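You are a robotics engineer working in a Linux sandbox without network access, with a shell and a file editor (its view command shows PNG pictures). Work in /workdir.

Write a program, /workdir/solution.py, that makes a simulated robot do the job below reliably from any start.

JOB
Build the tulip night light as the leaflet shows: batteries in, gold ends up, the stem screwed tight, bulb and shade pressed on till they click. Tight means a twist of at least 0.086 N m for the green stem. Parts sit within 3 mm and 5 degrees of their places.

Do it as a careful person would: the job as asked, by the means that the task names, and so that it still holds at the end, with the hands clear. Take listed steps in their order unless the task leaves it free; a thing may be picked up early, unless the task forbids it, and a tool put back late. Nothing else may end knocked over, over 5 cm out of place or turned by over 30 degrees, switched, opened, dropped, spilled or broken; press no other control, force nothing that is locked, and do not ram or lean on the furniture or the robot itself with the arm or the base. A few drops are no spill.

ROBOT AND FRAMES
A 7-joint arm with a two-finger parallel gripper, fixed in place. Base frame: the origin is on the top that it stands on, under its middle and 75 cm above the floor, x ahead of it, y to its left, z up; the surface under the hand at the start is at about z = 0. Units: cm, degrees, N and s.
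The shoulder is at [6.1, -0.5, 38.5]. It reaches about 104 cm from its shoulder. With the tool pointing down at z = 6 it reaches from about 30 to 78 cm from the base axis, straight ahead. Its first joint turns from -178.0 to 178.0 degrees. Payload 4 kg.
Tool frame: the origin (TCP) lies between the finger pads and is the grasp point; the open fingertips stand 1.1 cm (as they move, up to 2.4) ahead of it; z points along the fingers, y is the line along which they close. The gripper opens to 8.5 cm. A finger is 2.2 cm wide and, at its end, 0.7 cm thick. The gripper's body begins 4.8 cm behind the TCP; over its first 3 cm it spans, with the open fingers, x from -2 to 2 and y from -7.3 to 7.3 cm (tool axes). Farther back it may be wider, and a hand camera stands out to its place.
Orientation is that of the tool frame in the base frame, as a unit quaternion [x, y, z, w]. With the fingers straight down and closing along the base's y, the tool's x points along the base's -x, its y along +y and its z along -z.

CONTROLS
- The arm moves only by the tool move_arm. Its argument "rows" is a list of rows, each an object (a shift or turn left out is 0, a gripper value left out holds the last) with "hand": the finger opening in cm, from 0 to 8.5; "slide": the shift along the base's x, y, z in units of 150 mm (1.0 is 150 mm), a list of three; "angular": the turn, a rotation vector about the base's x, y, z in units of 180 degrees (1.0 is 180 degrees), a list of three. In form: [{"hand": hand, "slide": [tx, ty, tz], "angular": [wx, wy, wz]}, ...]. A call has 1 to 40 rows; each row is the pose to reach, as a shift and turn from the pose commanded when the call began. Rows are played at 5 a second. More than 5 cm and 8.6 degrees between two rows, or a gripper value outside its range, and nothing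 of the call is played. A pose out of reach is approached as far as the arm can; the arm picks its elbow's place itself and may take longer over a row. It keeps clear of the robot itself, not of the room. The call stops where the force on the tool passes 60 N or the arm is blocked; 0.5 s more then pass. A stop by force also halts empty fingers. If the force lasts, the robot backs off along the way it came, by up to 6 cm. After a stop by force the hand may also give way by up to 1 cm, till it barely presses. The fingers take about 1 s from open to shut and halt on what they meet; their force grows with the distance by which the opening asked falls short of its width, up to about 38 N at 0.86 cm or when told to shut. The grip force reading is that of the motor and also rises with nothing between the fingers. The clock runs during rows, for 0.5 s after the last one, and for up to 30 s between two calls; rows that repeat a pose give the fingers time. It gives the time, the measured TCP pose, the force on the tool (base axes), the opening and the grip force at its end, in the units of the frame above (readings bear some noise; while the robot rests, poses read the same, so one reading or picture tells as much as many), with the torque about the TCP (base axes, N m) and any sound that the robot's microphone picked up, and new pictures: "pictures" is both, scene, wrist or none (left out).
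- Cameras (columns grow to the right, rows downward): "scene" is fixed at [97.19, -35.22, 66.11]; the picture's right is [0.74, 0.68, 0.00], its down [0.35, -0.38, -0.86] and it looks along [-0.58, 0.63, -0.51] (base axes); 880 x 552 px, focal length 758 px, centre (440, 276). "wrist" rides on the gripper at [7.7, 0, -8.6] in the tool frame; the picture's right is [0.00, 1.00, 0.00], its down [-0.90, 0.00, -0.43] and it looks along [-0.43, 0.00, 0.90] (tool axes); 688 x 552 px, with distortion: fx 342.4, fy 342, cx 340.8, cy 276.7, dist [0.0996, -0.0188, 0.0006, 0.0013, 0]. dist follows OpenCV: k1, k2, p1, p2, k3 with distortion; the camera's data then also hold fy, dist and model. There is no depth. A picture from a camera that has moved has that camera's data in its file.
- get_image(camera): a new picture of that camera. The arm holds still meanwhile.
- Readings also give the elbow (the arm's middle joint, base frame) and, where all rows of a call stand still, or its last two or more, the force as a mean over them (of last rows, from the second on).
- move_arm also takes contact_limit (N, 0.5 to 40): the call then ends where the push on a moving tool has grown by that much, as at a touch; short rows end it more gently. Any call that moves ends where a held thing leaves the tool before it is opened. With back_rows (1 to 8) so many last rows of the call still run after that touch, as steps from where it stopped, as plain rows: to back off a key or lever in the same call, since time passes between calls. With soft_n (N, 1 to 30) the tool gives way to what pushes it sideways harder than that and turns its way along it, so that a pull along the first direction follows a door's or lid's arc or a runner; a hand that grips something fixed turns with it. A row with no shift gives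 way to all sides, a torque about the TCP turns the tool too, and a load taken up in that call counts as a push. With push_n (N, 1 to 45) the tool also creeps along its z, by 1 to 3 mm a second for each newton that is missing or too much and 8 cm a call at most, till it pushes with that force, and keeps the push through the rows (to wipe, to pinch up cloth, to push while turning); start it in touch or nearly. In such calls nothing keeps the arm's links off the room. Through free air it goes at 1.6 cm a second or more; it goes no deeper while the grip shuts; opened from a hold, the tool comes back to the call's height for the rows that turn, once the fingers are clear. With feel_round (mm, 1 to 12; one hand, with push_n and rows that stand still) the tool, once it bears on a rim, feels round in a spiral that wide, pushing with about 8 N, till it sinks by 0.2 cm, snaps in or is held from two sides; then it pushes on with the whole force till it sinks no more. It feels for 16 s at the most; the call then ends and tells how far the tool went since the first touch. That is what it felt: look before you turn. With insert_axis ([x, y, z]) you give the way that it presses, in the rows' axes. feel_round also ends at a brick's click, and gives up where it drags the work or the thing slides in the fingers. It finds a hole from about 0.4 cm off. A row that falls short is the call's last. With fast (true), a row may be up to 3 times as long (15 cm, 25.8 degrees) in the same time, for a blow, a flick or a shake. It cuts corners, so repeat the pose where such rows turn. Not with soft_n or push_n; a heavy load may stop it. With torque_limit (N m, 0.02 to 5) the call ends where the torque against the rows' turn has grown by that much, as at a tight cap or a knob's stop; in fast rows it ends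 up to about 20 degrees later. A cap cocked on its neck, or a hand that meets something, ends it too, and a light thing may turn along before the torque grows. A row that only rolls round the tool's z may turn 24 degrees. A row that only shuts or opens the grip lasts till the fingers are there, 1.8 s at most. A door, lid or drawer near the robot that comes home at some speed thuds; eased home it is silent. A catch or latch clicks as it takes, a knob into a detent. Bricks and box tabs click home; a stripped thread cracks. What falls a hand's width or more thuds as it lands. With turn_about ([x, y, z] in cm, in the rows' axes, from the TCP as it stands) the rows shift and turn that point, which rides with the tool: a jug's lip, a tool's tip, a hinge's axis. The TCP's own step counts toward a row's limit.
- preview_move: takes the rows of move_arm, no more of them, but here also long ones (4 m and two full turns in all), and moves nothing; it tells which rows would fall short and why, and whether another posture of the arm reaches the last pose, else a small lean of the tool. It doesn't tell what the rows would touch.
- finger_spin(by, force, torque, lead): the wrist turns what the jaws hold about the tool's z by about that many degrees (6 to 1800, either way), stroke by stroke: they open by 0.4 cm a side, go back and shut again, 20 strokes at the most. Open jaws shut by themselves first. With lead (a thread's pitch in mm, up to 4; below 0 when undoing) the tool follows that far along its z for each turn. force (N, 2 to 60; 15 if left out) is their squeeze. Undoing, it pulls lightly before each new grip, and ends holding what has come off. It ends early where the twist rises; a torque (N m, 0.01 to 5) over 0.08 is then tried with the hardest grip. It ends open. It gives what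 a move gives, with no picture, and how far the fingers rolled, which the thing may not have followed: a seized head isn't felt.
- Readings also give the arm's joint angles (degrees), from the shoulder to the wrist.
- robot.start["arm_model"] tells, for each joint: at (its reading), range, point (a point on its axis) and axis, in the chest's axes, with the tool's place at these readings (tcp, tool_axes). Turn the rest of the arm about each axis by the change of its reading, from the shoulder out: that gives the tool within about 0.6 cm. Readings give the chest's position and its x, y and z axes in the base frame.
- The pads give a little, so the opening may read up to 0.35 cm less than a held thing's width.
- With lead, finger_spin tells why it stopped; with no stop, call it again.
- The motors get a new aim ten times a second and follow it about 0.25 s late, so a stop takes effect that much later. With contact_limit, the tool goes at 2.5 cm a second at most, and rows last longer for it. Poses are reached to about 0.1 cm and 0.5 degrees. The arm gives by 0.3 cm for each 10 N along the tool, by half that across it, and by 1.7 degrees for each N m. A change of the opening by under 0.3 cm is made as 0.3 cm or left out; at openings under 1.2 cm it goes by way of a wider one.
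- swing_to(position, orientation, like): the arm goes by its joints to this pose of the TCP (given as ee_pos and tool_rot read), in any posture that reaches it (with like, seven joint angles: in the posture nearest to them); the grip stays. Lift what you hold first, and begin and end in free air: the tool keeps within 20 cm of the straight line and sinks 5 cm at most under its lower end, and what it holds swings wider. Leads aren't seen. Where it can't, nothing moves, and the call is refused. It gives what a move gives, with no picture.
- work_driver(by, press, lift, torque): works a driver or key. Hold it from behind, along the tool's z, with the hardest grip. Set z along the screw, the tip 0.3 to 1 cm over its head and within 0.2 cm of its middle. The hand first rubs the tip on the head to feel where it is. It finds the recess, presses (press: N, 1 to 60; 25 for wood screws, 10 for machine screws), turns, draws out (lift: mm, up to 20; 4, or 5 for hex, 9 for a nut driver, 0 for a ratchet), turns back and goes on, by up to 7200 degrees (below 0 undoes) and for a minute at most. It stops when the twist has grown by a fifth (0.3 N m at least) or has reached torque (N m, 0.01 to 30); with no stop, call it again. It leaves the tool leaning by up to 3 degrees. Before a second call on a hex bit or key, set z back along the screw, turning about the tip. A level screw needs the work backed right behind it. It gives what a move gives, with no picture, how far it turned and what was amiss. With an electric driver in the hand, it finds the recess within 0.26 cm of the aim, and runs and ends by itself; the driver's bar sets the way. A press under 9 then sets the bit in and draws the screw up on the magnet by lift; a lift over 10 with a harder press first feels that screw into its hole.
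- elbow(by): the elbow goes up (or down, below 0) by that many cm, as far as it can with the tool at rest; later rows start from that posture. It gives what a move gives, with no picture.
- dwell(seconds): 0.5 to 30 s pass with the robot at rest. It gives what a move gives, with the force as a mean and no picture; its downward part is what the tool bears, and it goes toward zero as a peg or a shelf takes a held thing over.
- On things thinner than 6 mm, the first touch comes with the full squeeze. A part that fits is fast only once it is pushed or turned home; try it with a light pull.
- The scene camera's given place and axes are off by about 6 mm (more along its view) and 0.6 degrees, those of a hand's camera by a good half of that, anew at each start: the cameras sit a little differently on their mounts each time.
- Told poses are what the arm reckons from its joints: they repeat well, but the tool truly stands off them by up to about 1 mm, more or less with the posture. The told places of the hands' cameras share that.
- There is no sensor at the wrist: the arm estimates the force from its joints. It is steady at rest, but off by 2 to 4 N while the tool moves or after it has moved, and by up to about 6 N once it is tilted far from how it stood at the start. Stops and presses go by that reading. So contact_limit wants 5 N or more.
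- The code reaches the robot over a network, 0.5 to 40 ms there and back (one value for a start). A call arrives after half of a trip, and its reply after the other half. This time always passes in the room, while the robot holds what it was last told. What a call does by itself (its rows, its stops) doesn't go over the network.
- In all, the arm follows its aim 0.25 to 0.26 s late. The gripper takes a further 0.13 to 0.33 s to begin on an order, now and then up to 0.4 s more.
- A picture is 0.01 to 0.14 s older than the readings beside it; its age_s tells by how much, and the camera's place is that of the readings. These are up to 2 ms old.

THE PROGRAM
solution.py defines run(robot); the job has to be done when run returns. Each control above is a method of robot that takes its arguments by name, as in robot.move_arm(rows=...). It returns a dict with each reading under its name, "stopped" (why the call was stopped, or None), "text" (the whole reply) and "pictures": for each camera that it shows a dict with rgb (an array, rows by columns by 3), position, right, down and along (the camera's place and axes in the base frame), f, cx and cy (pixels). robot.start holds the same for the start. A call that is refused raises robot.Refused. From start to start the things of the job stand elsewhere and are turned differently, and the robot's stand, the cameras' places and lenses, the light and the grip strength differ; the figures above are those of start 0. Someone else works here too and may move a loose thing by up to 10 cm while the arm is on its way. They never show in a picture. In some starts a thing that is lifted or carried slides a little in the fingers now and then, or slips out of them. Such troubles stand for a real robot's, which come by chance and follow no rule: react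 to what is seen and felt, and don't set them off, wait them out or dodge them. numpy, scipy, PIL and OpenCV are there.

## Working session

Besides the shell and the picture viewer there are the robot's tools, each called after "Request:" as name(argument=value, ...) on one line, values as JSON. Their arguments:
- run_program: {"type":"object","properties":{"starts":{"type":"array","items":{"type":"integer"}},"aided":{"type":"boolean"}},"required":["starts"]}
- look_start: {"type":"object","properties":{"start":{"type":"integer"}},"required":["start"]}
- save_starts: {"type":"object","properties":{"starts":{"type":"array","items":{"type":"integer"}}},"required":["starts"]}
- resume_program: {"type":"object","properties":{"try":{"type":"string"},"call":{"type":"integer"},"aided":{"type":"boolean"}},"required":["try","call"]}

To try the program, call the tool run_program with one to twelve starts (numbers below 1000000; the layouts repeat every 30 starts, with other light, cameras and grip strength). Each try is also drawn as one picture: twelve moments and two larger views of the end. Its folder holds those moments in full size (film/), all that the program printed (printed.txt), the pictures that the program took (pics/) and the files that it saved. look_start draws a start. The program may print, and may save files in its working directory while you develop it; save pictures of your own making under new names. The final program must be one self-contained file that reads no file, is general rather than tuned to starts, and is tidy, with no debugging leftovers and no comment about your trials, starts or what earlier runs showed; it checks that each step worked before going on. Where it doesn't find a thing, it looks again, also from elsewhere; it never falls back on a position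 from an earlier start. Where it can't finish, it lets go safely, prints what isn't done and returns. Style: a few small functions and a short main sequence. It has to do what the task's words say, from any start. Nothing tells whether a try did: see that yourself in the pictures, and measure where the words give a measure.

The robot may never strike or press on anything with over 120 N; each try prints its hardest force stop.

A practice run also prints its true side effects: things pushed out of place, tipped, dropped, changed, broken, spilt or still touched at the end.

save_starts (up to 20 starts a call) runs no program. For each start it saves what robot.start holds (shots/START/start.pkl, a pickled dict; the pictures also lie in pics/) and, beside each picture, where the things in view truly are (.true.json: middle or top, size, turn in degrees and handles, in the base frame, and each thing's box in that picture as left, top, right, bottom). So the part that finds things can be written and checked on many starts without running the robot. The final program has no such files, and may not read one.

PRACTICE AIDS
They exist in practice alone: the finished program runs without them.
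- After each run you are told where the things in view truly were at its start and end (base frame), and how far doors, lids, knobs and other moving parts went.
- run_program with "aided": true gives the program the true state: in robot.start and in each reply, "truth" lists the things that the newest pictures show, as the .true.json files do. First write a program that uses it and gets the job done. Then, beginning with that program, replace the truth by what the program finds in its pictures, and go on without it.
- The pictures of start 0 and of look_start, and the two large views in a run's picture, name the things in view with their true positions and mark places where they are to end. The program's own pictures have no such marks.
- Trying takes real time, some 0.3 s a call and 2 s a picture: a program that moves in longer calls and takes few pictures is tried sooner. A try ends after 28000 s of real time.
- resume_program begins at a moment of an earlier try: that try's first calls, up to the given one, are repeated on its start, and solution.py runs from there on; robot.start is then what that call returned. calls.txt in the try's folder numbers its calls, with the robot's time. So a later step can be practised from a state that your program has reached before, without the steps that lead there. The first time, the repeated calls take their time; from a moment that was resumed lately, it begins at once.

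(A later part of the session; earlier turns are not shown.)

Request:
run_program(starts=[12,20,21,22,1,2,6,5,7,10], aided=true)

```text
start 12: the program ran to its end; ended at 402 s after 76 calls; force stops 0; side effects: none; picture: runs/025_start12/film.png
truly, at the start (base frame, cm): cream lamp pot middle [40.1, -20.4, 5.5], turned 151.0 degrees; blue battery middle [44.5, -28.5, 3.1], turned 60.0 degrees; blue battery middle [49.0, -23.9, 3.1], turned -138.0 degrees; brown battery cover middle [59.7, -3.3, 2.3], turned -47.0 degrees; green leaf ring middle [69.1, -34.0, 3.8], turned -133.0 degrees; green stem middle [52.8, -21.5, 5.6], turned -162.0 degrees; white bulb middle [58.6, -16.8, 2.1], turned -152.0 degrees; purple tulip shade middle [66.2, -22.0, 3.3], turned -47.0 degrees; cream trolley middle [25.7, 36.3, 38.2], turned -45.0 degrees; battery stand middle [37.6, -5.2, 1.5], turned -43.0 degrees; toy panda middle [56.9, 33.6, 5.0], turned -45.0 degrees; trolley castor middle [19.3, 17.0, 2.8], turned to 0.0 degrees (shut 0.0, open 360.0); trolley wheel middle [19.0, 16.6, 1.5], turned to 0.0 degrees (shut 0.0, open 360.0); green toy stand middle [56.5, 33.2, 0.9], turned -42.0 degrees; yellow toy chick middle [51.0, 36.9, 2.5], turned -35.0 degrees; brown work mat middle [52.8, -13.9, 0.3], turned -43.0 degrees
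truly, at the end (base frame, cm): cream lamp pot middle [40.1, -20.4, 5.5], turned 151.0 degrees; blue battery middle [44.5, -28.5, 3.1], turned 60.0 degrees; blue battery middle [46.4, -14.6, 3.1], turned 158.0 degrees; brown battery cover middle [59.7, -3.3, 2.3], turned -47.0 degrees; green leaf ring middle [69.1, -34.0, 3.8], turned -133.0 degrees; green stem middle [52.8, -21.5, 5.6], turned -162.0 degrees; white bulb middle [58.6, -16.8, 2.1], turned -152.0 degrees; purple tulip shade middle [66.2, -22.0, 3.3], turned -47.0 degrees; brown work mat middle [52.8, -13.9, 0.3], turned -43.0 degrees; battery stand middle [37.6, -5.2, 1.5], turned -43.0 degrees; night light leaflet middle [79.0, 4.1, 13.3], turned -45.0 degrees
truly, parts that move: trolley castor turns from 0 (shut) to 360 (open) degrees: 0 at the start, 0 to 0 on the way, 0 at the end; trolley wheel turns from 0 (shut) to 360 (open) degrees: 0 at the start, 0 to 0 on the way, 0 at the end
FAULT 12 battery shift
the battery can't be gripped where it is
the battery can't be gripped where it is
the battery can't be gripped where it is
the battery can't be gripped where it is
the battery can't be gripped where it is
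the battery can't be gripped where it is
the battery can't be gripped where it is
the battery can't be gripped where it is
the battery can't be gripped where it is
Stopped because the battery could not be mounted. Not mounted: battery, battery, cover, stem, ring, bulb, shade.
time 401.5 calls 76

start 20: the program ran to its end; ended at 717 s after 398 calls; force stops 0; side effects: none; picture: runs/025_start20/film.png
truly, at the start (base frame, cm): cream lamp pot middle [43.0, 29.5, 5.5], turned 125.0 degrees; blue battery middle [37.5, 16.2, 3.1], turned 63.0 degrees; blue battery middle [12.5, 40.3, 3.1], turned -45.0 degrees; brown battery cover middle [27.3, 39.9, 2.3], turned -32.0 degrees; green leaf ring middle [58.9, 34.3, 3.8], turned 42.0 degrees; green stem middle [42.3, 16.7, 5.6], turned 142.0 degrees; white bulb middle [69.6, 32.4, 1.5], turned 178.0 degrees; purple tulip shade middle [59.9, 16.2, 3.3], turned -79.0 degrees; brown work mat middle [38.0, 29.5, 0.3], turned 0.0 degrees; battery stand middle [21.0, 25.5, 1.5], turned 0.0 degrees; night light leaflet middle [40.0, 57.5, 13.3], turned 0.0 degrees
truly, at the end (base frame, cm): cream lamp pot middle [43.0, 29.5, 5.5], turned 125.0 degrees; blue battery middle [44.1, 27.8, 5.0], turned -1.0 degrees; blue battery middle [41.8, 31.3, 5.0], turned 35.0 degrees; brown battery cover middle [41.6, 31.9, 8.4], turned -43.0 degrees; green leaf ring middle [58.9, 34.3, 3.8], turned 42.0 degrees; green stem middle [28.0, 36.0, 1.6], turned -117.0 degrees; white bulb middle [69.6, 32.4, 1.5], turned 178.0 degrees; purple tulip shade middle [59.9, 16.2, 3.3], turned -79.0 degrees; brown work mat middle [38.0, 29.5, 0.3], turned 0.0 degrees; battery stand middle [21.0, 25.5, 1.5], turned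 0.0 degrees; night light leaflet middle [40.0, 57.5, 13.3], turned 0.0 degrees; toy panda middle [6.5, 64.0, 5.0], turned 0.0 degrees; green toy stand middle [6.5, 63.4, 0.9], turned 3.0 degrees; yellow toy chick middle [0.0, 62.2, 2.5], turned 10.0 degrees
truly, parts that move: trolley castor turns from 0 (shut) to 360 (open) degrees: 0 at the start, 0 to 0 on the way, 0 at the end; trolley wheel turns from 0 (shut) to 360 (open) degrees: 0 at the start, 0 to 0 on the way, 0 at the end; trolley castor turns from 0 (shut) to 360 (open) degrees: 0 at the start, 0 to 0 on the way, 0 at the end; trolley castor turns from 0 (shut) to 360 (open) degrees: 0 at the start, 0 to 0 on the way, 0 at the end; trolley wheel turns from 0 (shut) to 360 (open) degrees: 0 at the start, 0 to 0 on the way, 0 at the end; trolley wheel turns from 0 (shut) to 360 (open) degrees: 0 at the start, 0 to 0 on the way, 0 at the end
FAULT 20 stem shift
screwing stopped: the jaws are shut, and hold nothing
the arm stopped on its way: None
the pot was not found
the pot was not found
the pot was not found
the pot was not found
the pot was not found
the pot was not found
screwing stopped: the jaws are shut, and hold nothing
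Stopped because the stem could not be mounted. Not mounted: stem, ring, bulb, shade.
time 717.0 calls 398

start 21: the program ran to its end; ended at 711 s after 313 calls; force stops 0; side effects: none; picture: runs/025_start21/film.png
truly, at the start (base frame, cm): cream lamp pot middle [31.1, 38.1, 5.5], turned 173.0 degrees; blue battery middle [50.4, 23.7, 3.1], turned 65.0 degrees; blue battery middle [42.7, 26.6, 3.1], turned 27.0 degrees; brown battery cover middle [33.9, 17.5, 2.3], turned -153.0 degrees; green leaf ring middle [46.8, 14.1, 3.8], turned 94.0 degrees; green stem middle [47.5, 35.1, 5.6], turned 45.0 degrees; white bulb middle [41.4, 41.2, 2.1], turned -46.0 degrees; purple tulip shade middle [60.1, 23.9, 3.3], turned -127.0 degrees; battery stand middle [21.5, 25.2, 1.5], turned -1.0 degrees; brown work mat middle [38.5, 28.9, 0.3], turned -1.0 degrees; night light leaflet middle [40.0, 57.5, 13.3], turned 0.0 degrees; toy panda middle [6.5, 64.0, 5.0], turned 0.0 degrees; trolley castor middle [-8.3, 25.7, 2.8], turned to 0.0 degrees (shut 0.0, open 360.0); green toy stand middle [6.5, 63.4, 0.9], turned 3.0 degrees; cream trolley middle [-17.5, 43.8, 38.2], turned 0.0 degrees; trolley wheel middle [-8.3, 25.2, 1.5], turned to 0.0 degrees (shut 0.0, open 360.0)
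truly, at the end (base frame, cm): cream lamp pot middle [31.4, 38.2, 5.5], turned 174.0 degrees; brown battery cover middle [31.5, 38.2, 7.5], turned -128.0 degrees; green leaf ring middle [31.4, 38.3, 14.2], turned -3.0 degrees; green stem middle [31.4, 38.2, 14.2], turned 58.0 degrees; white bulb middle [31.4, 38.2, 19.7], turned -38.0 degrees; purple tulip shade middle [31.4, 38.2, 21.4], turned -102.0 degrees; night light leaflet middle [40.0, 57.5, 13.3], turned 0.0 degrees; brown work mat middle [38.6, 28.9, 0.3], turned -1.0 degrees; battery stand middle [21.5, 25.2, 1.5], turned -1.0 degrees
truly, parts that move: trolley castor turns from 0 (shut) to 360 (open) degrees: 0 at the start, 0 to 0 on the way, 0 at the end; trolley wheel turns from 0 (shut) to 360 (open) degrees: 0 at the start, 0 to 0 on the way, 0 at the end
FAULT 21 battery aside
the battery slipped out of the fingers
The night light is built.
time 710.7 calls 313

start 22: the program ran to its end; ended at 527 s after 242 calls; force stops 0; side effects: none; picture: runs/025_start22/film.png
truly, at the start (base frame, cm): cream lamp pot middle [55.9, -15.5, 5.5], turned 134.0 degrees; blue battery middle [62.0, -6.3, 3.1], turned -73.0 degrees; blue battery middle [52.5, -24.4, 3.1], turned -107.0 degrees; brown battery cover middle [51.1, -2.8, 2.3], turned 144.0 degrees; green leaf ring middle [72.2, -21.8, 3.8], turned -25.0 degrees; green stem middle [44.6, -17.6, 5.6], turned 92.0 degrees; white bulb middle [66.5, -26.7, 2.1], turned 169.0 degrees; purple tulip shade middle [46.5, -27.0, 3.3], turned 166.0 degrees
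truly, at the end (base frame, cm): cream lamp pot middle [55.9, -15.5, 5.5], turned 133.0 degrees; brown battery cover middle [55.9, -15.5, 7.5], turned 141.0 degrees; green leaf ring middle [55.9, -15.4, 14.2], turned -48.0 degrees; green stem middle [55.9, -15.5, 14.2], turned 109.0 degrees; white bulb middle [55.9, -15.5, 19.7], turned 137.0 degrees; purple tulip shade middle [55.9, -15.5, 21.4], turned 164.0 degrees; brown work mat middle [51.3, -9.5, 0.3], turned -45.0 degrees; night light leaflet middle [74.3, 8.3, 13.3], turned -45.0 degrees
truly, parts that move: trolley castor turns from 0 (shut) to 360 (open) degrees: 0 at the start, 0 to 0 on the way, 0 at the end; trolley wheel turns from 0 (shut) to 360 (open) degrees: 0 at the start, 0 to 0 on the way, 0 at the end
FAULT 22 cover inline
the cover slipped out of the fingers
The night light is built.
time 526.8 calls 242

start 1: the program ran to its end; ended at 602 s after 274 calls; force stops 0; side effects: none; picture: runs/025_start1/film.png
truly, at the start (base frame, cm): cream lamp pot middle [46.3, -23.2, 5.5], turned -49.0 degrees; blue battery middle [53.9, 1.2, 3.1], turned -32.0 degrees; blue battery middle [50.1, -3.6, 3.1], turned 147.0 degrees; brown battery cover middle [41.6, 12.4, 2.3], turned -157.0 degrees; green leaf ring middle [73.0, -35.2, 3.2], turned 115.0 degrees; green stem middle [52.6, -33.4, 5.6], turned -46.0 degrees; white bulb middle [65.3, -13.5, 2.1], turned -149.0 degrees; purple tulip shade middle [37.5, -17.7, 3.3], turned -83.0 degrees
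truly, at the end (base frame, cm): cream lamp pot middle [46.2, -23.0, 5.5], turned -131.0 degrees; brown battery cover middle [46.2, -23.0, 7.5], turned 10.0 degrees; green leaf ring middle [46.1, -23.1, 14.2], turned 128.0 degrees; green stem middle [46.2, -23.0, 14.2], turned -111.0 degrees; purple tulip shade middle [46.2, -23.0, 21.4], turned -133.0 degrees; brown work mat middle [52.8, -13.2, 0.3], turned -44.0 degrees; battery stand middle [37.8, -4.2, 1.5], turned -44.0 degrees
truly, parts that move: top white drawer unit drawer slides from 0 (shut) to 475 (open) mm: 0 at the start, 0 to 0 on the way, 0 at the end; trolley castor turns from 0 (shut) to 360 (open) degrees: 0 at the start, 0 to 0 on the way, 0 at the end; trolley wheel turns from 0 (shut) to 360 (open) degrees: 0 at the start, 0 to 0 on the way, 0 at the end; trolley castor turns from 0 (shut) to 360 (open) degrees: 0 at the start, 0 to 0 on the way, 0 at the end; trolley wheel turns from 0 (shut) to 360 (open) degrees: 0 at the start, 0 to 0 on the way, 0 at the end; trolley castor turns from 0 (shut) to 360 (open) degrees: 0 at the start, 0 to 0 on the way, 0 at the end; trolley wheel turns from 0 (shut) to 360 (open) degrees: 0 at the start, 0 to 0 on the way, 0 at the end
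FAULT 1 stem inline
The night light is built.
time 602.2 calls 274

start 2: the program ran to its end; ended at 716 s after 365 calls; force stops 0; side effects: none; picture: runs/025_start2/film.png
truly, at the start (base frame, cm): cream lamp pot middle [63.0, 30.5, 5.5], turned 72.0 degrees; blue battery middle [49.5, 25.0, 3.1], turned -8.0 degrees; blue battery middle [44.7, 38.1, 3.1], turned -151.0 degrees; brown battery cover middle [25.9, 39.7, 2.3], turned 131.0 degrees; green leaf ring middle [39.3, 16.5, 3.8], turned -40.0 degrees; green stem middle [41.9, 26.6, 5.6], turned 39.0 degrees; white bulb middle [74.0, 40.5, 2.1], turned 157.0 degrees; purple tulip shade middle [51.8, 13.8, 3.3], turned 47.0 degrees; brown work mat middle [49.6, 28.8, 0.3], turned 0.0 degrees; battery stand middle [32.6, 24.7, 1.5], turned 0.0 degrees
truly, at the end (base frame, cm): cream lamp pot middle [63.0, 30.5, 5.5], turned 72.0 degrees; brown battery cover middle [63.0, 30.4, 7.5], turned 113.0 degrees; green leaf ring middle [45.9, 35.6, 1.9], turned -112.0 degrees; green stem middle [63.0, 30.5, 14.2], turned 83.0 degrees; purple tulip shade middle [51.8, 13.8, 3.3], turned 47.0 degrees; brown work mat middle [49.6, 28.8, 0.3], turned 0.0 degrees; battery stand middle [32.6, 24.7, 1.5], turned 0.0 degrees; night light leaflet middle [49.3, 57.5, 13.3], turned 1.0 degrees
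truly, parts that move: trolley castor turns from 0 (shut) to 360 (open) degrees: 0 at the start, 0 to 0 on the way, 0 at the end; trolley wheel turns from 0 (shut) to 360 (open) degrees: 0 at the start, 0 to 0 on the way, 0 at the end
FAULT 2 ring aside
the ring slipped out of the fingers
Stopped because the ring could not be mounted. Not mounted: ring, bulb, shade.
time 715.6 calls 365

start 6: the program ran to its end; ended at 636 s after 284 calls; force stops 0; side effects: none; picture: runs/025_start6/film.png
truly, at the start (base frame, cm): cream lamp pot middle [56.9, -24.8, 5.5], turned -44.0 degrees; blue battery middle [49.3, -28.3, 3.1], turned 139.0 degrees; blue battery middle [46.1, 10.2, 3.1], turned -14.0 degrees; brown battery cover middle [50.3, 3.4, 2.3], turned -46.0 degrees; green leaf ring middle [58.0, -4.5, 3.8], turned -178.0 degrees; green stem middle [61.6, -41.9, 5.6], turned 157.0 degrees; white bulb middle [52.8, -13.1, 2.1], turned -45.0 degrees; purple tulip shade middle [79.1, -22.6, 3.3], turned -168.0 degrees; brown work mat middle [55.6, -15.1, 0.3], turned -46.0 degrees; battery stand middle [40.9, -5.7, 1.5], turned -46.0 degrees; night light leaflet middle [73.8, 8.8, 13.3], turned -45.0 degrees
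truly, at the end (base frame, cm): cream lamp pot middle [56.9, -24.8, 5.5], turned -46.0 degrees; brown battery cover middle [56.9, -24.8, 7.5], turned -60.0 degrees; green leaf ring middle [57.0, -24.8, 14.2], turned 126.0 degrees; green stem middle [56.9, -24.8, 14.2], turned 145.0 degrees; white bulb middle [56.9, -24.8, 19.7], turned -112.0 degrees; purple tulip shade middle [56.9, -24.8, 21.4], turned 168.0 degrees; brown work mat middle [55.6, -15.1, 0.3], turned -46.0 degrees
truly, parts that move: trolley castor turns from 0 (shut) to 360 (open) degrees: 0 at the start, 0 to 0 on the way, 0 at the end; trolley wheel turns from 0 (shut) to 360 (open) degrees: 0 at the start, 0 to 0 on the way, 0 at the end; trolley castor turns from 0 (shut) to 360 (open) degrees: 0 at the start, 0 to 0 on the way, 0 at the end; trolley castor turns from 0 (shut) to 360 (open) degrees: 0 at the start, 0 to 0 on the way, 0 at the end
FAULT 6 bulb inline
the bulb slipped out of the fingers
The night light is built.
time 636.4 calls 284

start 5: the program ran to its end; ended at 740 s after 362 calls; force stops 0; side effects: none; picture: runs/025_start5/film.png
truly, at the start (base frame, cm): cream lamp pot middle [32.3, -12.3, 5.5], turned 152.0 degrees; blue battery middle [49.4, -18.6, 3.1], turned -38.0 degrees; blue battery middle [63.4, -6.1, 3.1], turned 35.0 degrees; brown battery cover middle [43.1, 4.7, 2.3], turned 177.0 degrees; green leaf ring middle [46.1, -11.5, 3.8], turned 133.0 degrees; green stem middle [41.4, -22.0, 5.6], turned -61.0 degrees; white bulb middle [56.9, -11.0, 2.1], turned -76.0 degrees; purple tulip shade middle [66.7, -20.7, 3.3], turned 99.0 degrees; brown work mat middle [48.9, -10.1, 0.3], turned -45.0 degrees; night light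 leaflet middle [70.3, 11.0, 13.3], turned -46.0 degrees; battery stand middle [34.1, -0.8, 1.5], turned -45.0 degrees
truly, at the end (base frame, cm): cream lamp pot middle [52.4, -29.7, 5.4], turned 152.0 degrees; brown battery cover middle [52.3, -29.7, 7.5], turned 164.0 degrees; green leaf ring middle [52.4, -29.7, 14.2], turned -178.0 degrees; green stem middle [52.4, -29.7, 14.2], turned -38.0 degrees; white bulb middle [52.4, -29.7, 19.7], turned -119.0 degrees; purple tulip shade middle [54.3, -7.6, 2.8], turned -176.0 degrees; brown work mat middle [48.9, -10.1, 0.3], turned -45.0 degrees; night light leaflet middle [70.3, 11.0, 13.3], turned -46.0 degrees; battery stand middle [34.1, -0.8, 1.5], turned -45.0 degrees
truly, parts that move: trolley castor turns from 0 (shut) to 360 (open) degrees: 0 at the start, 0 to 0 on the way, 0 at the end; trolley wheel turns from 0 (shut) to 360 (open) degrees: 0 at the start, 0 to 0 on the way, 0 at the end
FAULT 5 shade aside
the shade slipped out of the fingers
no free way was found
no free way was found
no free way was found
no free way was found
no free way was found
Stopped because the shade could not be mounted. Not mounted: shade.
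time 740.0 calls 362

start 7: the program ran to its end; ended at 388 s after 243 calls; force stops 0; side effects: none; picture: runs/025_start7/film.png
truly, at the start (base frame, cm): cream lamp pot middle [67.5, -15.1, 5.5], turned 26.0 degrees; blue battery middle [36.4, -10.6, 3.1], turned -25.0 degrees; blue battery middle [39.6, -20.0, 3.1], turned -65.0 degrees; brown battery cover middle [52.7, 0.6, 2.3], turned -106.0 degrees; green leaf ring middle [55.4, -30.8, 3.8], turned -105.0 degrees; green stem middle [63.1, -25.3, 5.6], turned 77.0 degrees; white bulb middle [55.1, -20.9, 2.1], turned 169.0 degrees; purple tulip shade middle [70.7, -34.3, 3.3], turned 62.0 degrees; battery stand middle [45.6, -12.4, 1.5], turned -43.0 degrees
truly, at the end (base frame, cm): cream lamp pot middle [67.5, -15.1, 5.5], turned 26.0 degrees; blue battery middle [69.3, -14.2, 5.0], turned 14.0 degrees; blue battery middle [65.6, -16.1, 5.0], turned 9.0 degrees; brown battery cover middle [54.7, -15.7, 2.3], turned -90.0 degrees; green leaf ring middle [55.4, -30.8, 3.8], turned -105.0 degrees; green stem middle [63.1, -25.3, 5.6], turned 77.0 degrees; white bulb middle [54.9, -21.4, 2.1], turned 179.0 degrees; purple tulip shade middle [65.0, -36.2, 3.3], turned 62.0 degrees; battery stand middle [45.0, -12.2, 1.5], turned -44.0 degrees; brown work mat middle [60.7, -21.1, 0.3], turned -43.0 degrees; night light leaflet middle [83.7, -0.7, 13.3], turned -45.0 degrees; top white drawer unit drawer middle [59.3, -42.5, -11.1], slid to 0.0 (shut 0.0, open 47.5)
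truly, parts that move: top white drawer unit drawer slides from 0 (shut) to 475 (open) mm: 0 at the start, 0 to 0 on the way, 0 at the end; trolley castor turns from 0 (shut) to 360 (open) degrees: 0 at the start, 0 to 0 on the way, 0 at the end; trolley wheel turns from 0 (shut) to 360 (open) degrees: 0 at the start, 0 to 0 on the way, 0 at the end; trolley castor turns from 0 (shut) to 360 (open) degrees: 0 at the start, 0 to 0 on the way, 0 at the end; trolley wheel turns from 0 (shut) to 360 (open) degrees: 0 at the start, 0 to 0 on the way, 0 at the end; trolley castor turns from 0 (shut) to 360 (open) degrees: 0 at the start, 0 to 0 on the way, 0 at the end; trolley wheel turns from 0 (shut) to 360 (open) degrees: 0 at the start, 0 to 0 on the way, 0 at the end; second white drawer unit drawer slides from 0 (shut) to 475 (open) mm: -0 at the start, -0 to -0 on the way, -0 at the end
FAULT 7 cover aside
the cover slipped out of the fingers
the fingers missed the cover
the fingers missed the cover
the fingers missed the cover
the fingers missed the cover
the fingers missed the cover
the fingers missed the cover
the fingers missed the cover
the fingers missed the cover
the fingers missed the cover
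Stopped because the cover could not be mounted. Not mounted: cover, stem, ring, bulb, shade.
time 388.1 calls 243

start 10: the program ran to its end; ended at 814 s after 393 calls; force stops 0; side effects: none; picture: runs/025_start10/film.png
truly, at the start (base frame, cm): cream lamp pot middle [56.2, -34.7, 5.5], turned 54.0 degrees; blue battery middle [46.8, -27.4, 3.1], turned -28.0 degrees; blue battery middle [45.7, -6.0, 3.1], turned 103.0 degrees; brown battery cover middle [50.8, 0.3, 2.3], turned -149.0 degrees; green leaf ring middle [63.2, -13.9, 3.8], turned -173.0 degrees; green stem middle [64.6, -39.5, 5.6], turned -139.0 degrees; white bulb middle [60.1, -25.4, 2.1], turned -112.0 degrees; purple tulip shade middle [78.4, -30.1, 3.3], turned 52.0 degrees; battery stand middle [45.9, -12.5, 1.5], turned -44.0 degrees; brown work mat middle [60.8, -21.5, 0.3], turned -44.0 degrees
truly, at the end (base frame, cm): cream lamp pot middle [56.3, -34.8, 5.5], turned 57.0 degrees; brown battery cover middle [56.3, -34.8, 7.5], turned -168.0 degrees; green leaf ring middle [56.3, -34.8, 14.2], turned -134.0 degrees; green stem middle [56.3, -34.8, 14.2], turned 87.0 degrees; purple tulip shade middle [56.3, -34.8, 21.4], turned 76.0 degrees; brown work mat middle [60.9, -21.5, 0.3], turned -44.0 degrees
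truly, parts that move: trolley castor turns from 0 (shut) to 360 (open) degrees: 0 at the start, 0 to 0 on the way, 0 at the end; trolley wheel turns from 0 (shut) to 360 (open) degrees: 0 at the start, 0 to 0 on the way, 0 at the end
FAULT 10 stem aside
the stem slipped out of the fingers
the arm stopped on its way: the held thing left the tool; the commanded pose is now the measured one
the stem slipped out of the fingers
the arm stopped on its way: None
The night light is built.
time 813.7 calls 392
```

```bash
cd /workdir && wc -l src/*.py && cat src/10_shapes.py src/20_arm.py src/30_vision.py
```

```text
  226 src/10_shapes.py
  153 src/20_arm.py
  126 src/30_vision.py
  134 src/40_fit.py
  135 src/50_bench.py
  176 src/60_hand.py
  174 src/70_handling.py
  197 src/80_steps.py
   86 src/90_main.py
 1407 total
"""Build the tulip night light. Lengths are in cm, angles in degrees, poses are 4 x 4 matrices."""
import itertools
import math
from collections import namedtuple

import cv2
import numpy as np
from scipy.spatial import cKDTree
from scipy.spatial.transform import Rotation

X, Y, Z = np.eye(3)


class Trouble(Exception):
    """A step could not be done."""


# ---------------------------------------------------------------- geometry

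def pose(position=(0, 0, 0), rotation=np.eye(3)):
    matrix = np.eye(4)
    matrix[:3, :3], matrix[:3, 3] = rotation, position
    return matrix


def shift(*offset):
    return pose(np.ravel(offset))


def turn(axis, angle=1.0):
    return pose(rotation=Rotation.from_rotvec(np.multiply(axis, angle), degrees=True).as_matrix())


def turn_vector(matrix):
    return Rotation.from_matrix(matrix[:3, :3]).as_rotvec(degrees=True)


def turn_onto(source, target):
    """The shortest turn that takes one unit vector onto another."""
    axis = np.cross(source, target)
    if norm(axis) < 1e-6:
        axis = np.cross(source, X if abs(source[0]) < 0.9 else Y)
    return turn(axis / norm(axis), angle_between(source, target))


def about(point, rotation):
    return shift(point) @ rotation @ shift(-np.asarray(point))


def inverse(matrix):
    return np.linalg.inv(matrix)


def moved(matrix, points):
    return np.asarray(points) @ matrix[:3, :3].T + matrix[:3, 3]


def norm(vectors):
    return np.linalg.norm(vectors, axis=-1)


def angle_between(a, b):
    return math.degrees(math.acos(np.clip(np.dot(a, b) / norm(a) / norm(b), -1, 1)))


def heading(vector):
    return math.degrees(math.atan2(vector[1], vector[0]))


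def tilt(matrix):
    return angle_between(matrix[:3, 2], Z)


def tipping(matrix, angle):
    """The shortest turn that leaves a pose with this tilt."""
    righting = turn_vector(turn_onto(matrix[:3, 2], Z))
    return turn(righting, 1 - angle / max(norm(righting), 1e-6))


def ramp(value, low, high):
    return np.clip((value - low) / (high - low), 0, 1)


def cheapest(options, surcharge):
    """The best of (cost, option) pairs, working out the slow surcharge only where it matters; (inf, None) if none."""
    best = math.inf, None
    for cost, option in sorted(options, key=lambda pair: pair[0]):
        if cost >= best[0]:
            break
        cost += surcharge(option)
        if cost < best[0]:
            best = cost, option
    return best


# ---------------------------------------------------------------- the kit

def lathe(*profile, x=0.0):
    """Surface points of a convex body of revolution, from (radius, height) pairs."""
    outline = np.array([(0, profile[0][1]), *profile, (0, profile[-1][1])], float)
    points = []
    for a, b in zip(outline, outline[1:]):
        for radius, z in np.linspace(a, b, int(norm(b - a) / 1.2) + 1, endpoint=False):
            angles = np.linspace(0, 2 * np.pi, 8 * math.ceil(2.5 * radius ** 0.5) or 1, endpoint=False)
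            points += [(x + radius * math.cos(t), radius * math.sin(t), z) for t in angles]
    return np.array(points)


def leaf(side):
    root, tip, face = np.array([(1.07, 0, 1.7), (4.98, 0, 6.05), (-0.074, 0, 0.067)]) * [side, 1, 1]
    widths = [0.3, 0.77, 1.08, 1.2, 1.28, 1.2, 1.05, 0.8, 0.55, 0.2]
    return np.array([middle + across * width * Y + depth * face
                     for middle, width in zip(np.linspace(root, tip, len(widths)), widths)
                     for across in (-1, 0, 1) for depth in (-1, 1)])


def box(low, high, step=100.0):
    return np.array(list(itertools.product(*[np.linspace(a, b, int((b - a) / step) + 2) for a, b in zip(low, high)])))


HOLE_OFFSET = 2.1
POT_TOP = 5.2

# Each thing as convex pieces of one colour each. Its origin is the middle of its foot, z runs along its axis.
SHAPES = {
    "pot": [("hole", lathe((0.75, 5.03), x=HOLE_OFFSET)), ("hole", lathe((0.75, 5.03), x=-HOLE_OFFSET)),
            ("cream", lathe((4.17, 0), (4.71, 4.92), (4.62, 5.17))), ("", lathe((0.5, POT_TOP), (0.5, 8.3), (0.25, 9.7)))],
    "battery": [("blue", lathe((0.68, 0), (0.68, 3.55))), ("gold", lathe((0.69, 3.55), (0.7, 4.83))),
                ("", lathe((0.3, 4.83), (0.3, 5)))],
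    "cover": [("brown", lathe((4, 0), (4, 1.82), (1.5, 2.2))), ("brown", lathe((1.5, 2.2), (1.5, 3.4))),
              ("dark", lathe((0.53, 3.4)))],
    "stem": [("green", lathe((1.38, 0), (1.41, 1.7), (0.6, 1.83))), ("green", lathe((0.58, 1.8), (0.59, 8.81))),
             ("gold", lathe((0.42, 8.9), (0.42, 9.7), (0.32, 9.94)))],
    "ring": [("green", lathe((1.2, 0), (1.2, 2.2))), ("green", leaf(1)), ("green", leaf(-1)), ("", lathe((0.7, 2.2)))],
    "bulb": [("yellow", lathe((0.9, 1.1), (0.9, 2.23), (0.73, 2.68), (0.42, 2.98))),
             ("white", lathe((0.9, 0.5), (0.9, 1.1))), ("white", lathe((1.35, 0), (1.41, 0.48)))],
    "shade": [("purple", lathe((1.65, 0), (2.23, 0.73), (2.46, 1.85), (2.27, 3.5), (1.85, 4.48), (1.18, 5.33))),
              ("dark", lathe((0.86, 5.17))), ("dark", lathe((0.92, 0.05)))],
    "stand": [("wood", box((-5, -2.2, 0), (5, 2.2, 1.8), 1.2))],
}
MAT = np.array([26, 17, 0.6])  # half length, half width, thickness

# The ways in which a part can lie when it doesn't stand, as turn vectors.
RESTS = {"battery": [90 * Y, 180 * Y], "stem": [96 * Y], "ring": [91 * X, 58 * Y], "bulb": [104 * Y],
         "shade": [60 * Y, 90 * Y, 109 * Y, 180 * Y]}
RIGHTING = {"ring": 10, "bulb": 25, "shade": 12}  # let go with this tilt, a part still comes to stand

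# Where the pads take a thing (z: the way they come, y: the way they close), its width there, how far the
# fingertips reach past that place, and the step by which the hand may be turned about z. The first is for mounting.
Hold = namedtuple("Hold", "site width depth step")


def round_hold(height, width, depth):
    return Hold(shift(0, 0, height) @ turn(X, 180), width, depth, 15)


def leaf_hold(side):
    return Hold(turn(Z, side) @ shift(3.1, 0, 3.95) @ turn(Y, -138) @ turn(Z, 90), 0.25, 1.1, 180)


HOLDS = {
    "pot": [round_hold(7.0, 1.0, 1.1)],
    "battery": [round_hold(3.9, 1.4, 1.1), round_hold(2.7, 1.4, 1.1)],
    "cover": [round_hold(3.05, 3.05, 0.5)],
    "stem": [round_hold(6.2, 1.2, 1.1), round_hold(3.8, 1.2, 1.1), round_hold(0.9, 2.8, 1.1)],
    "ring": [round_hold(1.6, 2.4, 0.7), leaf_hold(0), leaf_hold(180)],
    "bulb": [round_hold(1.75, 1.8, 1.0), round_hold(2.1, 1.8, 0.8)],
    "shade": [round_hold(1.9, 4.9, 0.9)],
}


def finger_tip(opening):
    """How far ahead of the TCP the fingertips are: the linkage swings them on an arc."""
    return math.sqrt(5.715 ** 2 - (opening / 2 - 0.55) ** 2) - 3.28


def hand_boxes(opening):
    """The hand's half with y > 0 as (low, high) boxes: pad, finger, links, palm, then the parts behind the camera."""
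    half, tip = opening / 2, finger_tip(opening)
    return np.array([[(-1.1, half, tip - 3.75), (1.1, half + 0.7, tip)],
                     [(-1.0, half + 0.5, tip - 3.75), (1.0, half + 1.35, tip - 0.6)],
                     [(-2, half + 0.05, -4.8), (2, 5 + 0.55 * half, tip - 3.75)],
                     [(-2.1, 0, -9.3), (2.1, 7.3, -4.8)],
                     [(-3.8, 0, -26), (3.8, 3.8, -9.3)], [(-4.8, 0, -36), (4.8, 4.8, -26)],
                     [(-5.8, 0, -12), (9.7, 2.1, -8.2)], [(3.5, 0, -16.6), (7.8, 4.6, -14)]])


def box_corners(boxes):
    """The corners of such boxes and of their mirror images."""
    corners = np.where(box((0, 0, 0), (1, 1, 1))[None] > 0, boxes[:, 1:], boxes[:, :1])
    return np.concatenate([corners, corners * [1, -1, 1]])


class Thing:
    """A part of the kit, with the latest sights of it. While its pose is None, lost is where it was last."""

    def __init__(self, kind):
        self.kind, self.pieces = kind, list(SHAPES[kind])
        self.pose, self.yaw, self.lost, self.sights = None, 0, None, []

    def at(self, pose):
        self.pose = pose
        return self

    def points(self):
        return np.vstack([points for _, points in self.pieces])

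    def colours(self):
        """Those of its colours by which it can be told from its surroundings."""
        return list(dict.fromkeys(colour for colour, _ in self.pieces if colour and colour not in COMMON))

    def body(self):
        return moved(self.pose, self.points())

    def middle(self):
        return self.body().mean(0)

    def is_round(self):
        return self.kind != "stand" and all(norm(points.mean(0)[:2]) < 0.5 for colour, points in self.pieces if colour)

    def attitudes(self):
        """The turns in which it may stand, then those for each way of lying."""
        upright = [self.yaw] if self.is_round() else range(0, 180, 15)
        return [[turn(Z, yaw) for yaw in upright]] + [
            [turn(Z, yaw) @ turn(rest) for yaw in (range(0, 360, 15) if norm(rest) < 180 else [0])]
            for rest in RESTS.get(self.kind, [])]


# ---------------------------------------------------------------- the arm

DOWN = turn(X, 180)  # fingers down, camera on the side away from the robot
LINK_RADIUS, BERTH = 6.5, 13


def rows_between(a, b, step):
    return max(norm(b[:3, 3] - a[:3, 3]) / step, norm(turn_vector(b @ inverse(a))) / 7.5)


def straight(start, goal, step):
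    offset, rotation = goal[:3, 3] - start[:3, 3], turn_vector(goal @ inverse(start))
    return [pose(start[:3, 3] + offset * share, (turn(rotation, share) @ start)[:3, :3])
            for share in np.linspace(0, 1, math.ceil(rows_between(start, goal, step) + 1e-6) + 1)[1:]]


def twist_bend_twist(matrix):
    """A turn as turns about z, y and z again, the first of them within a quarter turn."""
    first = (heading(matrix[:2, 2]) + 90) % 180 - 90
    rest = turn(Z, -first) @ matrix
    return np.array([first, heading(rest[[2, 0], 2]), heading(rest[1, [1, 0]])])


class Arm:
    """The robot's controls in terms of absolute tool poses, and its kinematics."""

    def __init__(self, robot):
        self.robot, self.state, self.heard = robot, robot.start, ""
        self.shunned, self.berth = 1000 * Y, BERTH  # the elbow passes right of this point, by that much
        self.aim = self.home = self.tool
        model = robot.start["arm_model"]
        self.zero, self.axes = np.array(model["at"]), np.array(model["axis"], float)
        self.pivots = np.add(model["point"], robot.start["chest position"])
        self.shoulder = np.array([*self.pivots[0, :2], self.pivots[1, 2]])
        self.upper, self.lower = norm(self.pivots[3] - self.pivots[1]), norm(self.pivots[5] - self.pivots[3])
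        self.hand = norm(self.home[:3, 3] - self.pivots[5])
        self.span = (26.0, self.upper + self.lower - 0.8)

    @property
    def tool(self):
        return pose(self.state["ee_pos"], Rotation.from_quat(self.state["tool_rot"]).as_matrix())

    @property
    def width(self):
        return self.state["gripper_width"]

    def call(self, control, **arguments):
        """Use a control; False if it was stopped."""
        try:
            self.state = getattr(self.robot, control)(**arguments)
        except self.robot.Refused as refusal:
            self.aim = self.tool
            raise Trouble(f"{control} was refused: {refusal}") from None
        self.heard += " ".join(line for line in self.state["text"].splitlines() if line.startswith("heard"))
        off = inverse(self.aim) @ self.tool
        if self.state["stopped"] or norm(off[:3, 3]) > 0.25 or norm(turn_vector(off)) > 1.5:
            self.aim = self.tool
        return not self.state["stopped"]

    def line(self, goal, step=3.0, **options):
        """Go straight to a pose; False if the arm stopped on the way."""
        path = straight(self.aim, goal, max(step, norm(goal[:3, 3] - self.aim[:3, 3]) / 36)) + [goal]
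        rows = [{"slide": list((tool[:3, 3] - self.aim[:3, 3]) / 15),
                 "angular": list(turn_vector(tool @ inverse(self.aim)) / 180)} for tool in path]
        self.aim = goal
        return self.call("move_arm", rows=rows, **options) and norm(self.tool[:3, 3] - goal[:3, 3]) < 0.6

    def swing(self, goal):
        """Go to a pose by the joints, ending with the elbow up; where that is refused, follow the sweep in lines."""
        for joints in self.stages(self.aim, goal, 45)[1:]:
            self.aim = self.chain(joints)[-1] @ self.home
            try:
                if not self.call("swing_to", position=list(self.aim[:3, 3]), like=list(joints),
                                 orientation=list(Rotation.from_matrix(self.aim[:3, :3]).as_quat())):
                    return False
            except Trouble:
                return all(self.line(tool) for tool in self.sweep(self.aim, goal, 12)[1:])
        return True

    def grip(self, opening):
        self.call("move_arm", rows=[{"hand": opening}, {}])

    def chain(self, joints):
        """How each link is displaced from the start at these joint angles."""
        turns = [about(*joint) for joint in zip(self.pivots, map(turn, self.axes, joints - self.zero))]
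        return list(itertools.accumulate(turns, np.matmul))

    def solve(self, tool, joints):
        """The joint angles near these that reach a pose, with the elbow's swivel kept."""
        joints = np.array(joints, float)
        for _ in range(8):
            links = self.chain(joints)
            now = links[-1] @ self.home
            axes = np.radians([link[:3, :3] @ axis for link, axis in zip(links, self.axes)])
            levers = now[:3, 3] - [moved(link, pivot) for link, pivot in zip(links, self.pivots)]
            slopes = np.c_[np.cross(axes, levers), 30 * axes].T * [1, 1, 0, 1, 1, 1, 1]
            error = np.r_[tool[:3, 3] - now[:3, 3], 30 * np.radians(turn_vector(tool @ inverse(now)))]
            joints += slopes.T @ np.linalg.solve(slopes @ slopes.T + 1e-3 * np.eye(6), error)
        return joints

    def stages(self, start, goal, step):
        """Joint angles along a swing, at most a step apart but for the hand's roll."""
        ends = self.solve(start, self.state["joint angles"]), self.solve(goal, self.posture(goal))
        return np.linspace(*ends, int(np.abs((ends[1] - ends[0]) * [1, 1, 1, 1, 1, 1, 0.2]).max() / step) + 2)

    def sweep(self, start, goal, step=1.5):
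        """The tool's poses during a swing."""
        return [self.chain(joints)[-1] @ self.home for joints in self.stages(start, goal, step)]

    def wrist(self, tool):
        return tool[:3, 3] - self.hand * tool[:3, 2] - self.shoulder

    def posture(self, tool):
        """Roughly the joint angles that reach a pose with the elbow up."""
        wrist = self.wrist(tool)
        span = np.clip(norm(wrist), *self.span)
        inner = [math.degrees(math.acos((a * a + span * span - b * b) / (2 * a * span)))
                 for a, b in ((self.upper, self.lower), (self.lower, self.upper))]
        facing, lean = turn(Z, -heading(wrist)), angle_between(wrist, Z)
        side = moved(facing, self.shunned - self.shoulder)[1]
        swivel = 2.3 * np.clip(self.berth - side, 0, 14) * ramp(lean - inner[0], 0, 15)
        upper = turn(Y, lean) @ turn(Z, swivel) @ turn(Y, -inner[0])
        hand = turn(Y, -sum(inner)) @ upper.T @ facing @ tool @ turn(Z, 180)
        return np.r_[twist_bend_twist(upper) * [1, 1, -1] + heading(wrist) * X, sum(inner),
                     twist_bend_twist(hand) * [-1, 1, -1]]

    def links(self, tool):
        """Points along the middle of the upper arm and the forearm."""
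        bearing, lean = self.posture(tool)[:2]
        elbow = self.upper * (turn(Z, bearing) @ turn(Y, lean))[:3, 2]
        return self.shoulder + np.r_[np.linspace(elbow / 3, elbow, 6), np.linspace(elbow, self.wrist(tool), 8)]

    def strain(self, tool):
        """How awkward a pose is for the arm: 0 is easy, infinite is out of reach."""
        span = norm(self.wrist(tool))
        if not self.span[0] <= span <= self.span[1]:
            return math.inf
        twist, bend, roll = self.posture(tool)[4:]
        aside = abs(math.sin(math.radians(twist)) * bend)  # near a straight wrist, this makes the elbow swing out
        if abs(roll) > 150 or abs(bend) > 108 or bend < 15 and aside > 6:
            return math.inf
        return ((roll / 115) ** 4 + (bend / 100) ** 6 + (twist / 70) ** 4 + 2 * ramp(bend, 25, 0)
                + 2 * ramp(span, self.span[1] - 2, self.span[1]))

    def raised(self, tool, height):
        """The pose lifted to at least this height, and drawn in or out level as far as the arm's reach needs."""
        tool = shift(0, 0, max(0, height - tool[2, 3])) @ tool
        wrist = self.wrist(tool)
        low, high = (math.sqrt(max(span ** 2 - wrist[2] ** 2, 1)) for span in self.span)
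        radius = norm(wrist[:2])
        return shift(*wrist[:2] * (np.clip(radius, low, high) / radius - 1), 0) @ tool

# ---------------------------------------------------------------- pictures

# Hue and half its range, then the ranges of saturation and brightness, in white-balanced log colour ratios.
COLOURS = {
    "blue": (-106, 28, (0.25, 9), (0.03, 9)), "gold": (70, 26, (0.42, 9), (0.05, 9)),
    "green": (124, 24, (0.35, 9), (0.03, 9)), "purple": (-55, 20, (0.25, 9), (0.05, 9)),
    "brown": (35, 15, (0.3, 0.9), (0.04, 0.7)), "yellow": (83, 20, (0.14, 0.55), (0.25, 9)),
    "wood": (57, 11, (0.32, 0.8), (0.2, 9)), "mat": (48, 28, (0.1, 0.32), (0.15, 0.8)),
    "cream": (0, 999, (-9, 0.16), (0.5, 9)), "white": (0, 999, (-9, 0.16), (0.4, 9)),
    "black": (0, 999, (-9, 9), (-9, 0.35)), "dark": (0, 999, (-9, 9), (-9, 0.17)),
}
COMMON = ("cream", "white", "dark")  # colours that the table and the shadows have too


class Camera:
    """What is learnt about a camera in the run: what white looks like and how it sits off its told place."""

    def __init__(self):
        self.white, self.mount = None, np.eye(4)


def told_pose(picture):
    return pose(picture["position"], Rotation.from_matrix(
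        np.column_stack([picture[axis] for axis in ("right", "down", "along")])).as_matrix())


class View:
    """A picture with its camera, and the corners of the boxes that the hand filled when it was taken."""

    def __init__(self, picture, camera, hand=()):
        self.camera, self.told, self.hand, self.matches = camera, told_pose(picture), hand, {}
        self.focal = np.array([picture["f"], picture.get("fy", picture["f"])])
        self.centre = np.array([picture["cx"], picture["cy"]])
        self.distortion = np.array(picture.get("dist", np.zeros(5)), float)
        raw = picture["rgb"].astype(np.float32) + 2
        if camera.white is None:
            some = raw[::4, ::4].reshape(-1, 3)
            camera.white = np.median(some[some.sum(1) >= np.percentile(some.sum(1), 70)], axis=0)
        self.rgb = raw / camera.white
        self.size = np.array(raw.shape[1::-1])

    @property
    def pose(self):
        return self.told @ self.camera.mount

    def depth(self, points):
        return (points - self.pose[:3, 3]) @ self.pose[:3, 2]

    def project(self, points):
        camera = self.pose
        local = (points - camera[:3, 3]) @ camera[:3, :3]
        depth = np.maximum(local[..., 2], 0.5)
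        x, y = local[..., 0] / depth, local[..., 1] / depth
        k1, k2, p1, p2, _ = self.distortion
        r2 = np.minimum(x * x + y * y, 4)
        gain = 1 + k1 * r2 + k2 * r2 * r2 + 2 * np.clip(p1 * y + p2 * x, -0.01, 0.01)
        return np.stack([x * gain + p2 * r2, y * gain + p1 * r2], -1) * self.focal + self.centre

    def on_level(self, pixels, height):
        """Where the rays of these pixels meet a level plane."""
        flat = cv2.undistortPoints(((pixels - self.centre) / self.focal)[:, None], np.eye(3), self.distortion)[:, 0]
        rays = np.c_[flat, np.ones(len(flat))] @ self.pose[:3, :3].T
        return self.pose[:3, 3] + rays * (height - self.pose[2, 3]) / np.minimum(rays[:, 2:], -1e-3)

    def match(self, colour):
        """How well each pixel has a colour, from 0 to 1."""
        if colour not in self.matches:
            self.matches[colour] = self.holes() if colour == "hole" else self.coloured(*COLOURS[colour])
        return self.matches[colour]

    def coloured(self, hue, spread, saturation, brightness):
        smooth = cv2.GaussianBlur(self.rgb, (0, 0), 0.7)
        red, green, blue = cv2.split(np.log(smooth))
        strength, shade = cv2.cartToPolar(red - green, green - blue, angleInDegrees=True)
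        light = (smooth[..., 0] + smooth[..., 1] + smooth[..., 2]) / 3
        match = ramp(np.abs((shade - hue + 180) % 360 - 180), 1.25 * spread, 0.75 * spread)
        for value, (low, high) in ((strength, saturation), (light, brightness)):
            match *= ramp(value, low - 0.15 * abs(low), low + 0.15 * abs(low)) * ramp(value, 1.15 * high, 0.85 * high)
        return match

    def holes(self):
        """Dark spots within bright surroundings."""
        light = cv2.GaussianBlur(self.rgb[..., 1], (0, 0), 0.7)
        size = 2 * int(1.4 * self.focal[0] / max(self.pose[2, 3] - POT_TOP, 10)) + 1
        around = cv2.morphologyEx(light, cv2.MORPH_CLOSE, np.ones((size, size), np.uint8))
        return ramp(light / around, 0.85, 0.6) * ramp(around, 0.5, 0.7)


def sample(image, pixels, blend=cv2.INTER_LINEAR):
    """The image's values at an array of sub-pixel places."""
    flat = pixels.reshape(-1, 2).astype(np.float32)
    grid = np.resize(flat, (len(flat) // 1024 + 1, min(1024, len(flat) + 1), 2))
    values = cv2.remap(image, grid, None, blend)
    return values.reshape(-1, *image.shape[2:])[:len(flat)].reshape(*pixels.shape[:-1], *image.shape[2:])


def paint(image, pixels, value):
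    hull = cv2.convexHull(np.clip(pixels, -4000, 4000).astype(np.float32))
    cv2.fillConvexPoly(image, np.round(hull * 16).astype(np.int32), value, shift=4)


def find_mat(views, shoulder):
    """The mat's pose: y points from the robot's side to the wall, x along the mat."""
    cell = 0.5
    xs, ys = np.arange(-30, 130, cell), np.arange(-80, 80, cell)
    ground = np.stack([*np.meshgrid(xs, ys), np.full((len(ys), len(xs)), MAT[2])], -1)
    votes = []
    for view in views:
        free = 1 - view.match("black") * (1 - view.match("mat"))
        votes.append(sample(view.match("mat") - 0.5 * free, view.project(ground)))
    evidence = np.mean(votes, axis=0).astype(np.float32)
    offsets = np.stack([*np.meshgrid(*[np.arange(-40, 40.1, cell)] * 2)], -1)

    def best_at(angle):
        outside = (np.abs(offsets @ turn(Z, angle)[:2, :2]) - MAT[:2]).max(-1)
        kernel = np.where(outside < -4, 0.2, np.clip(-outside / cell * 2, -1, 1)) * (outside < 4)
        scores = cv2.filter2D(evidence, -1, (2 * kernel / np.abs(kernel).sum()).astype(np.float32),
                              borderType=cv2.BORDER_CONSTANT)
        _, score, _, (column, row) = cv2.minMaxLoc(scores)
        return score, angle, xs[column], ys[row]

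    coarse = max(best_at(angle) for angle in range(0, 180, 4))[1]
    _, angle, x, y = max(best_at(coarse + step) for step in np.arange(-3, 3.1, 0.5))
    mat = shift(x, y, 0) @ turn(Z, angle)
    return mat @ turn(Z, 180) if moved(inverse(mat), shoulder)[1] > 0 else mat
```

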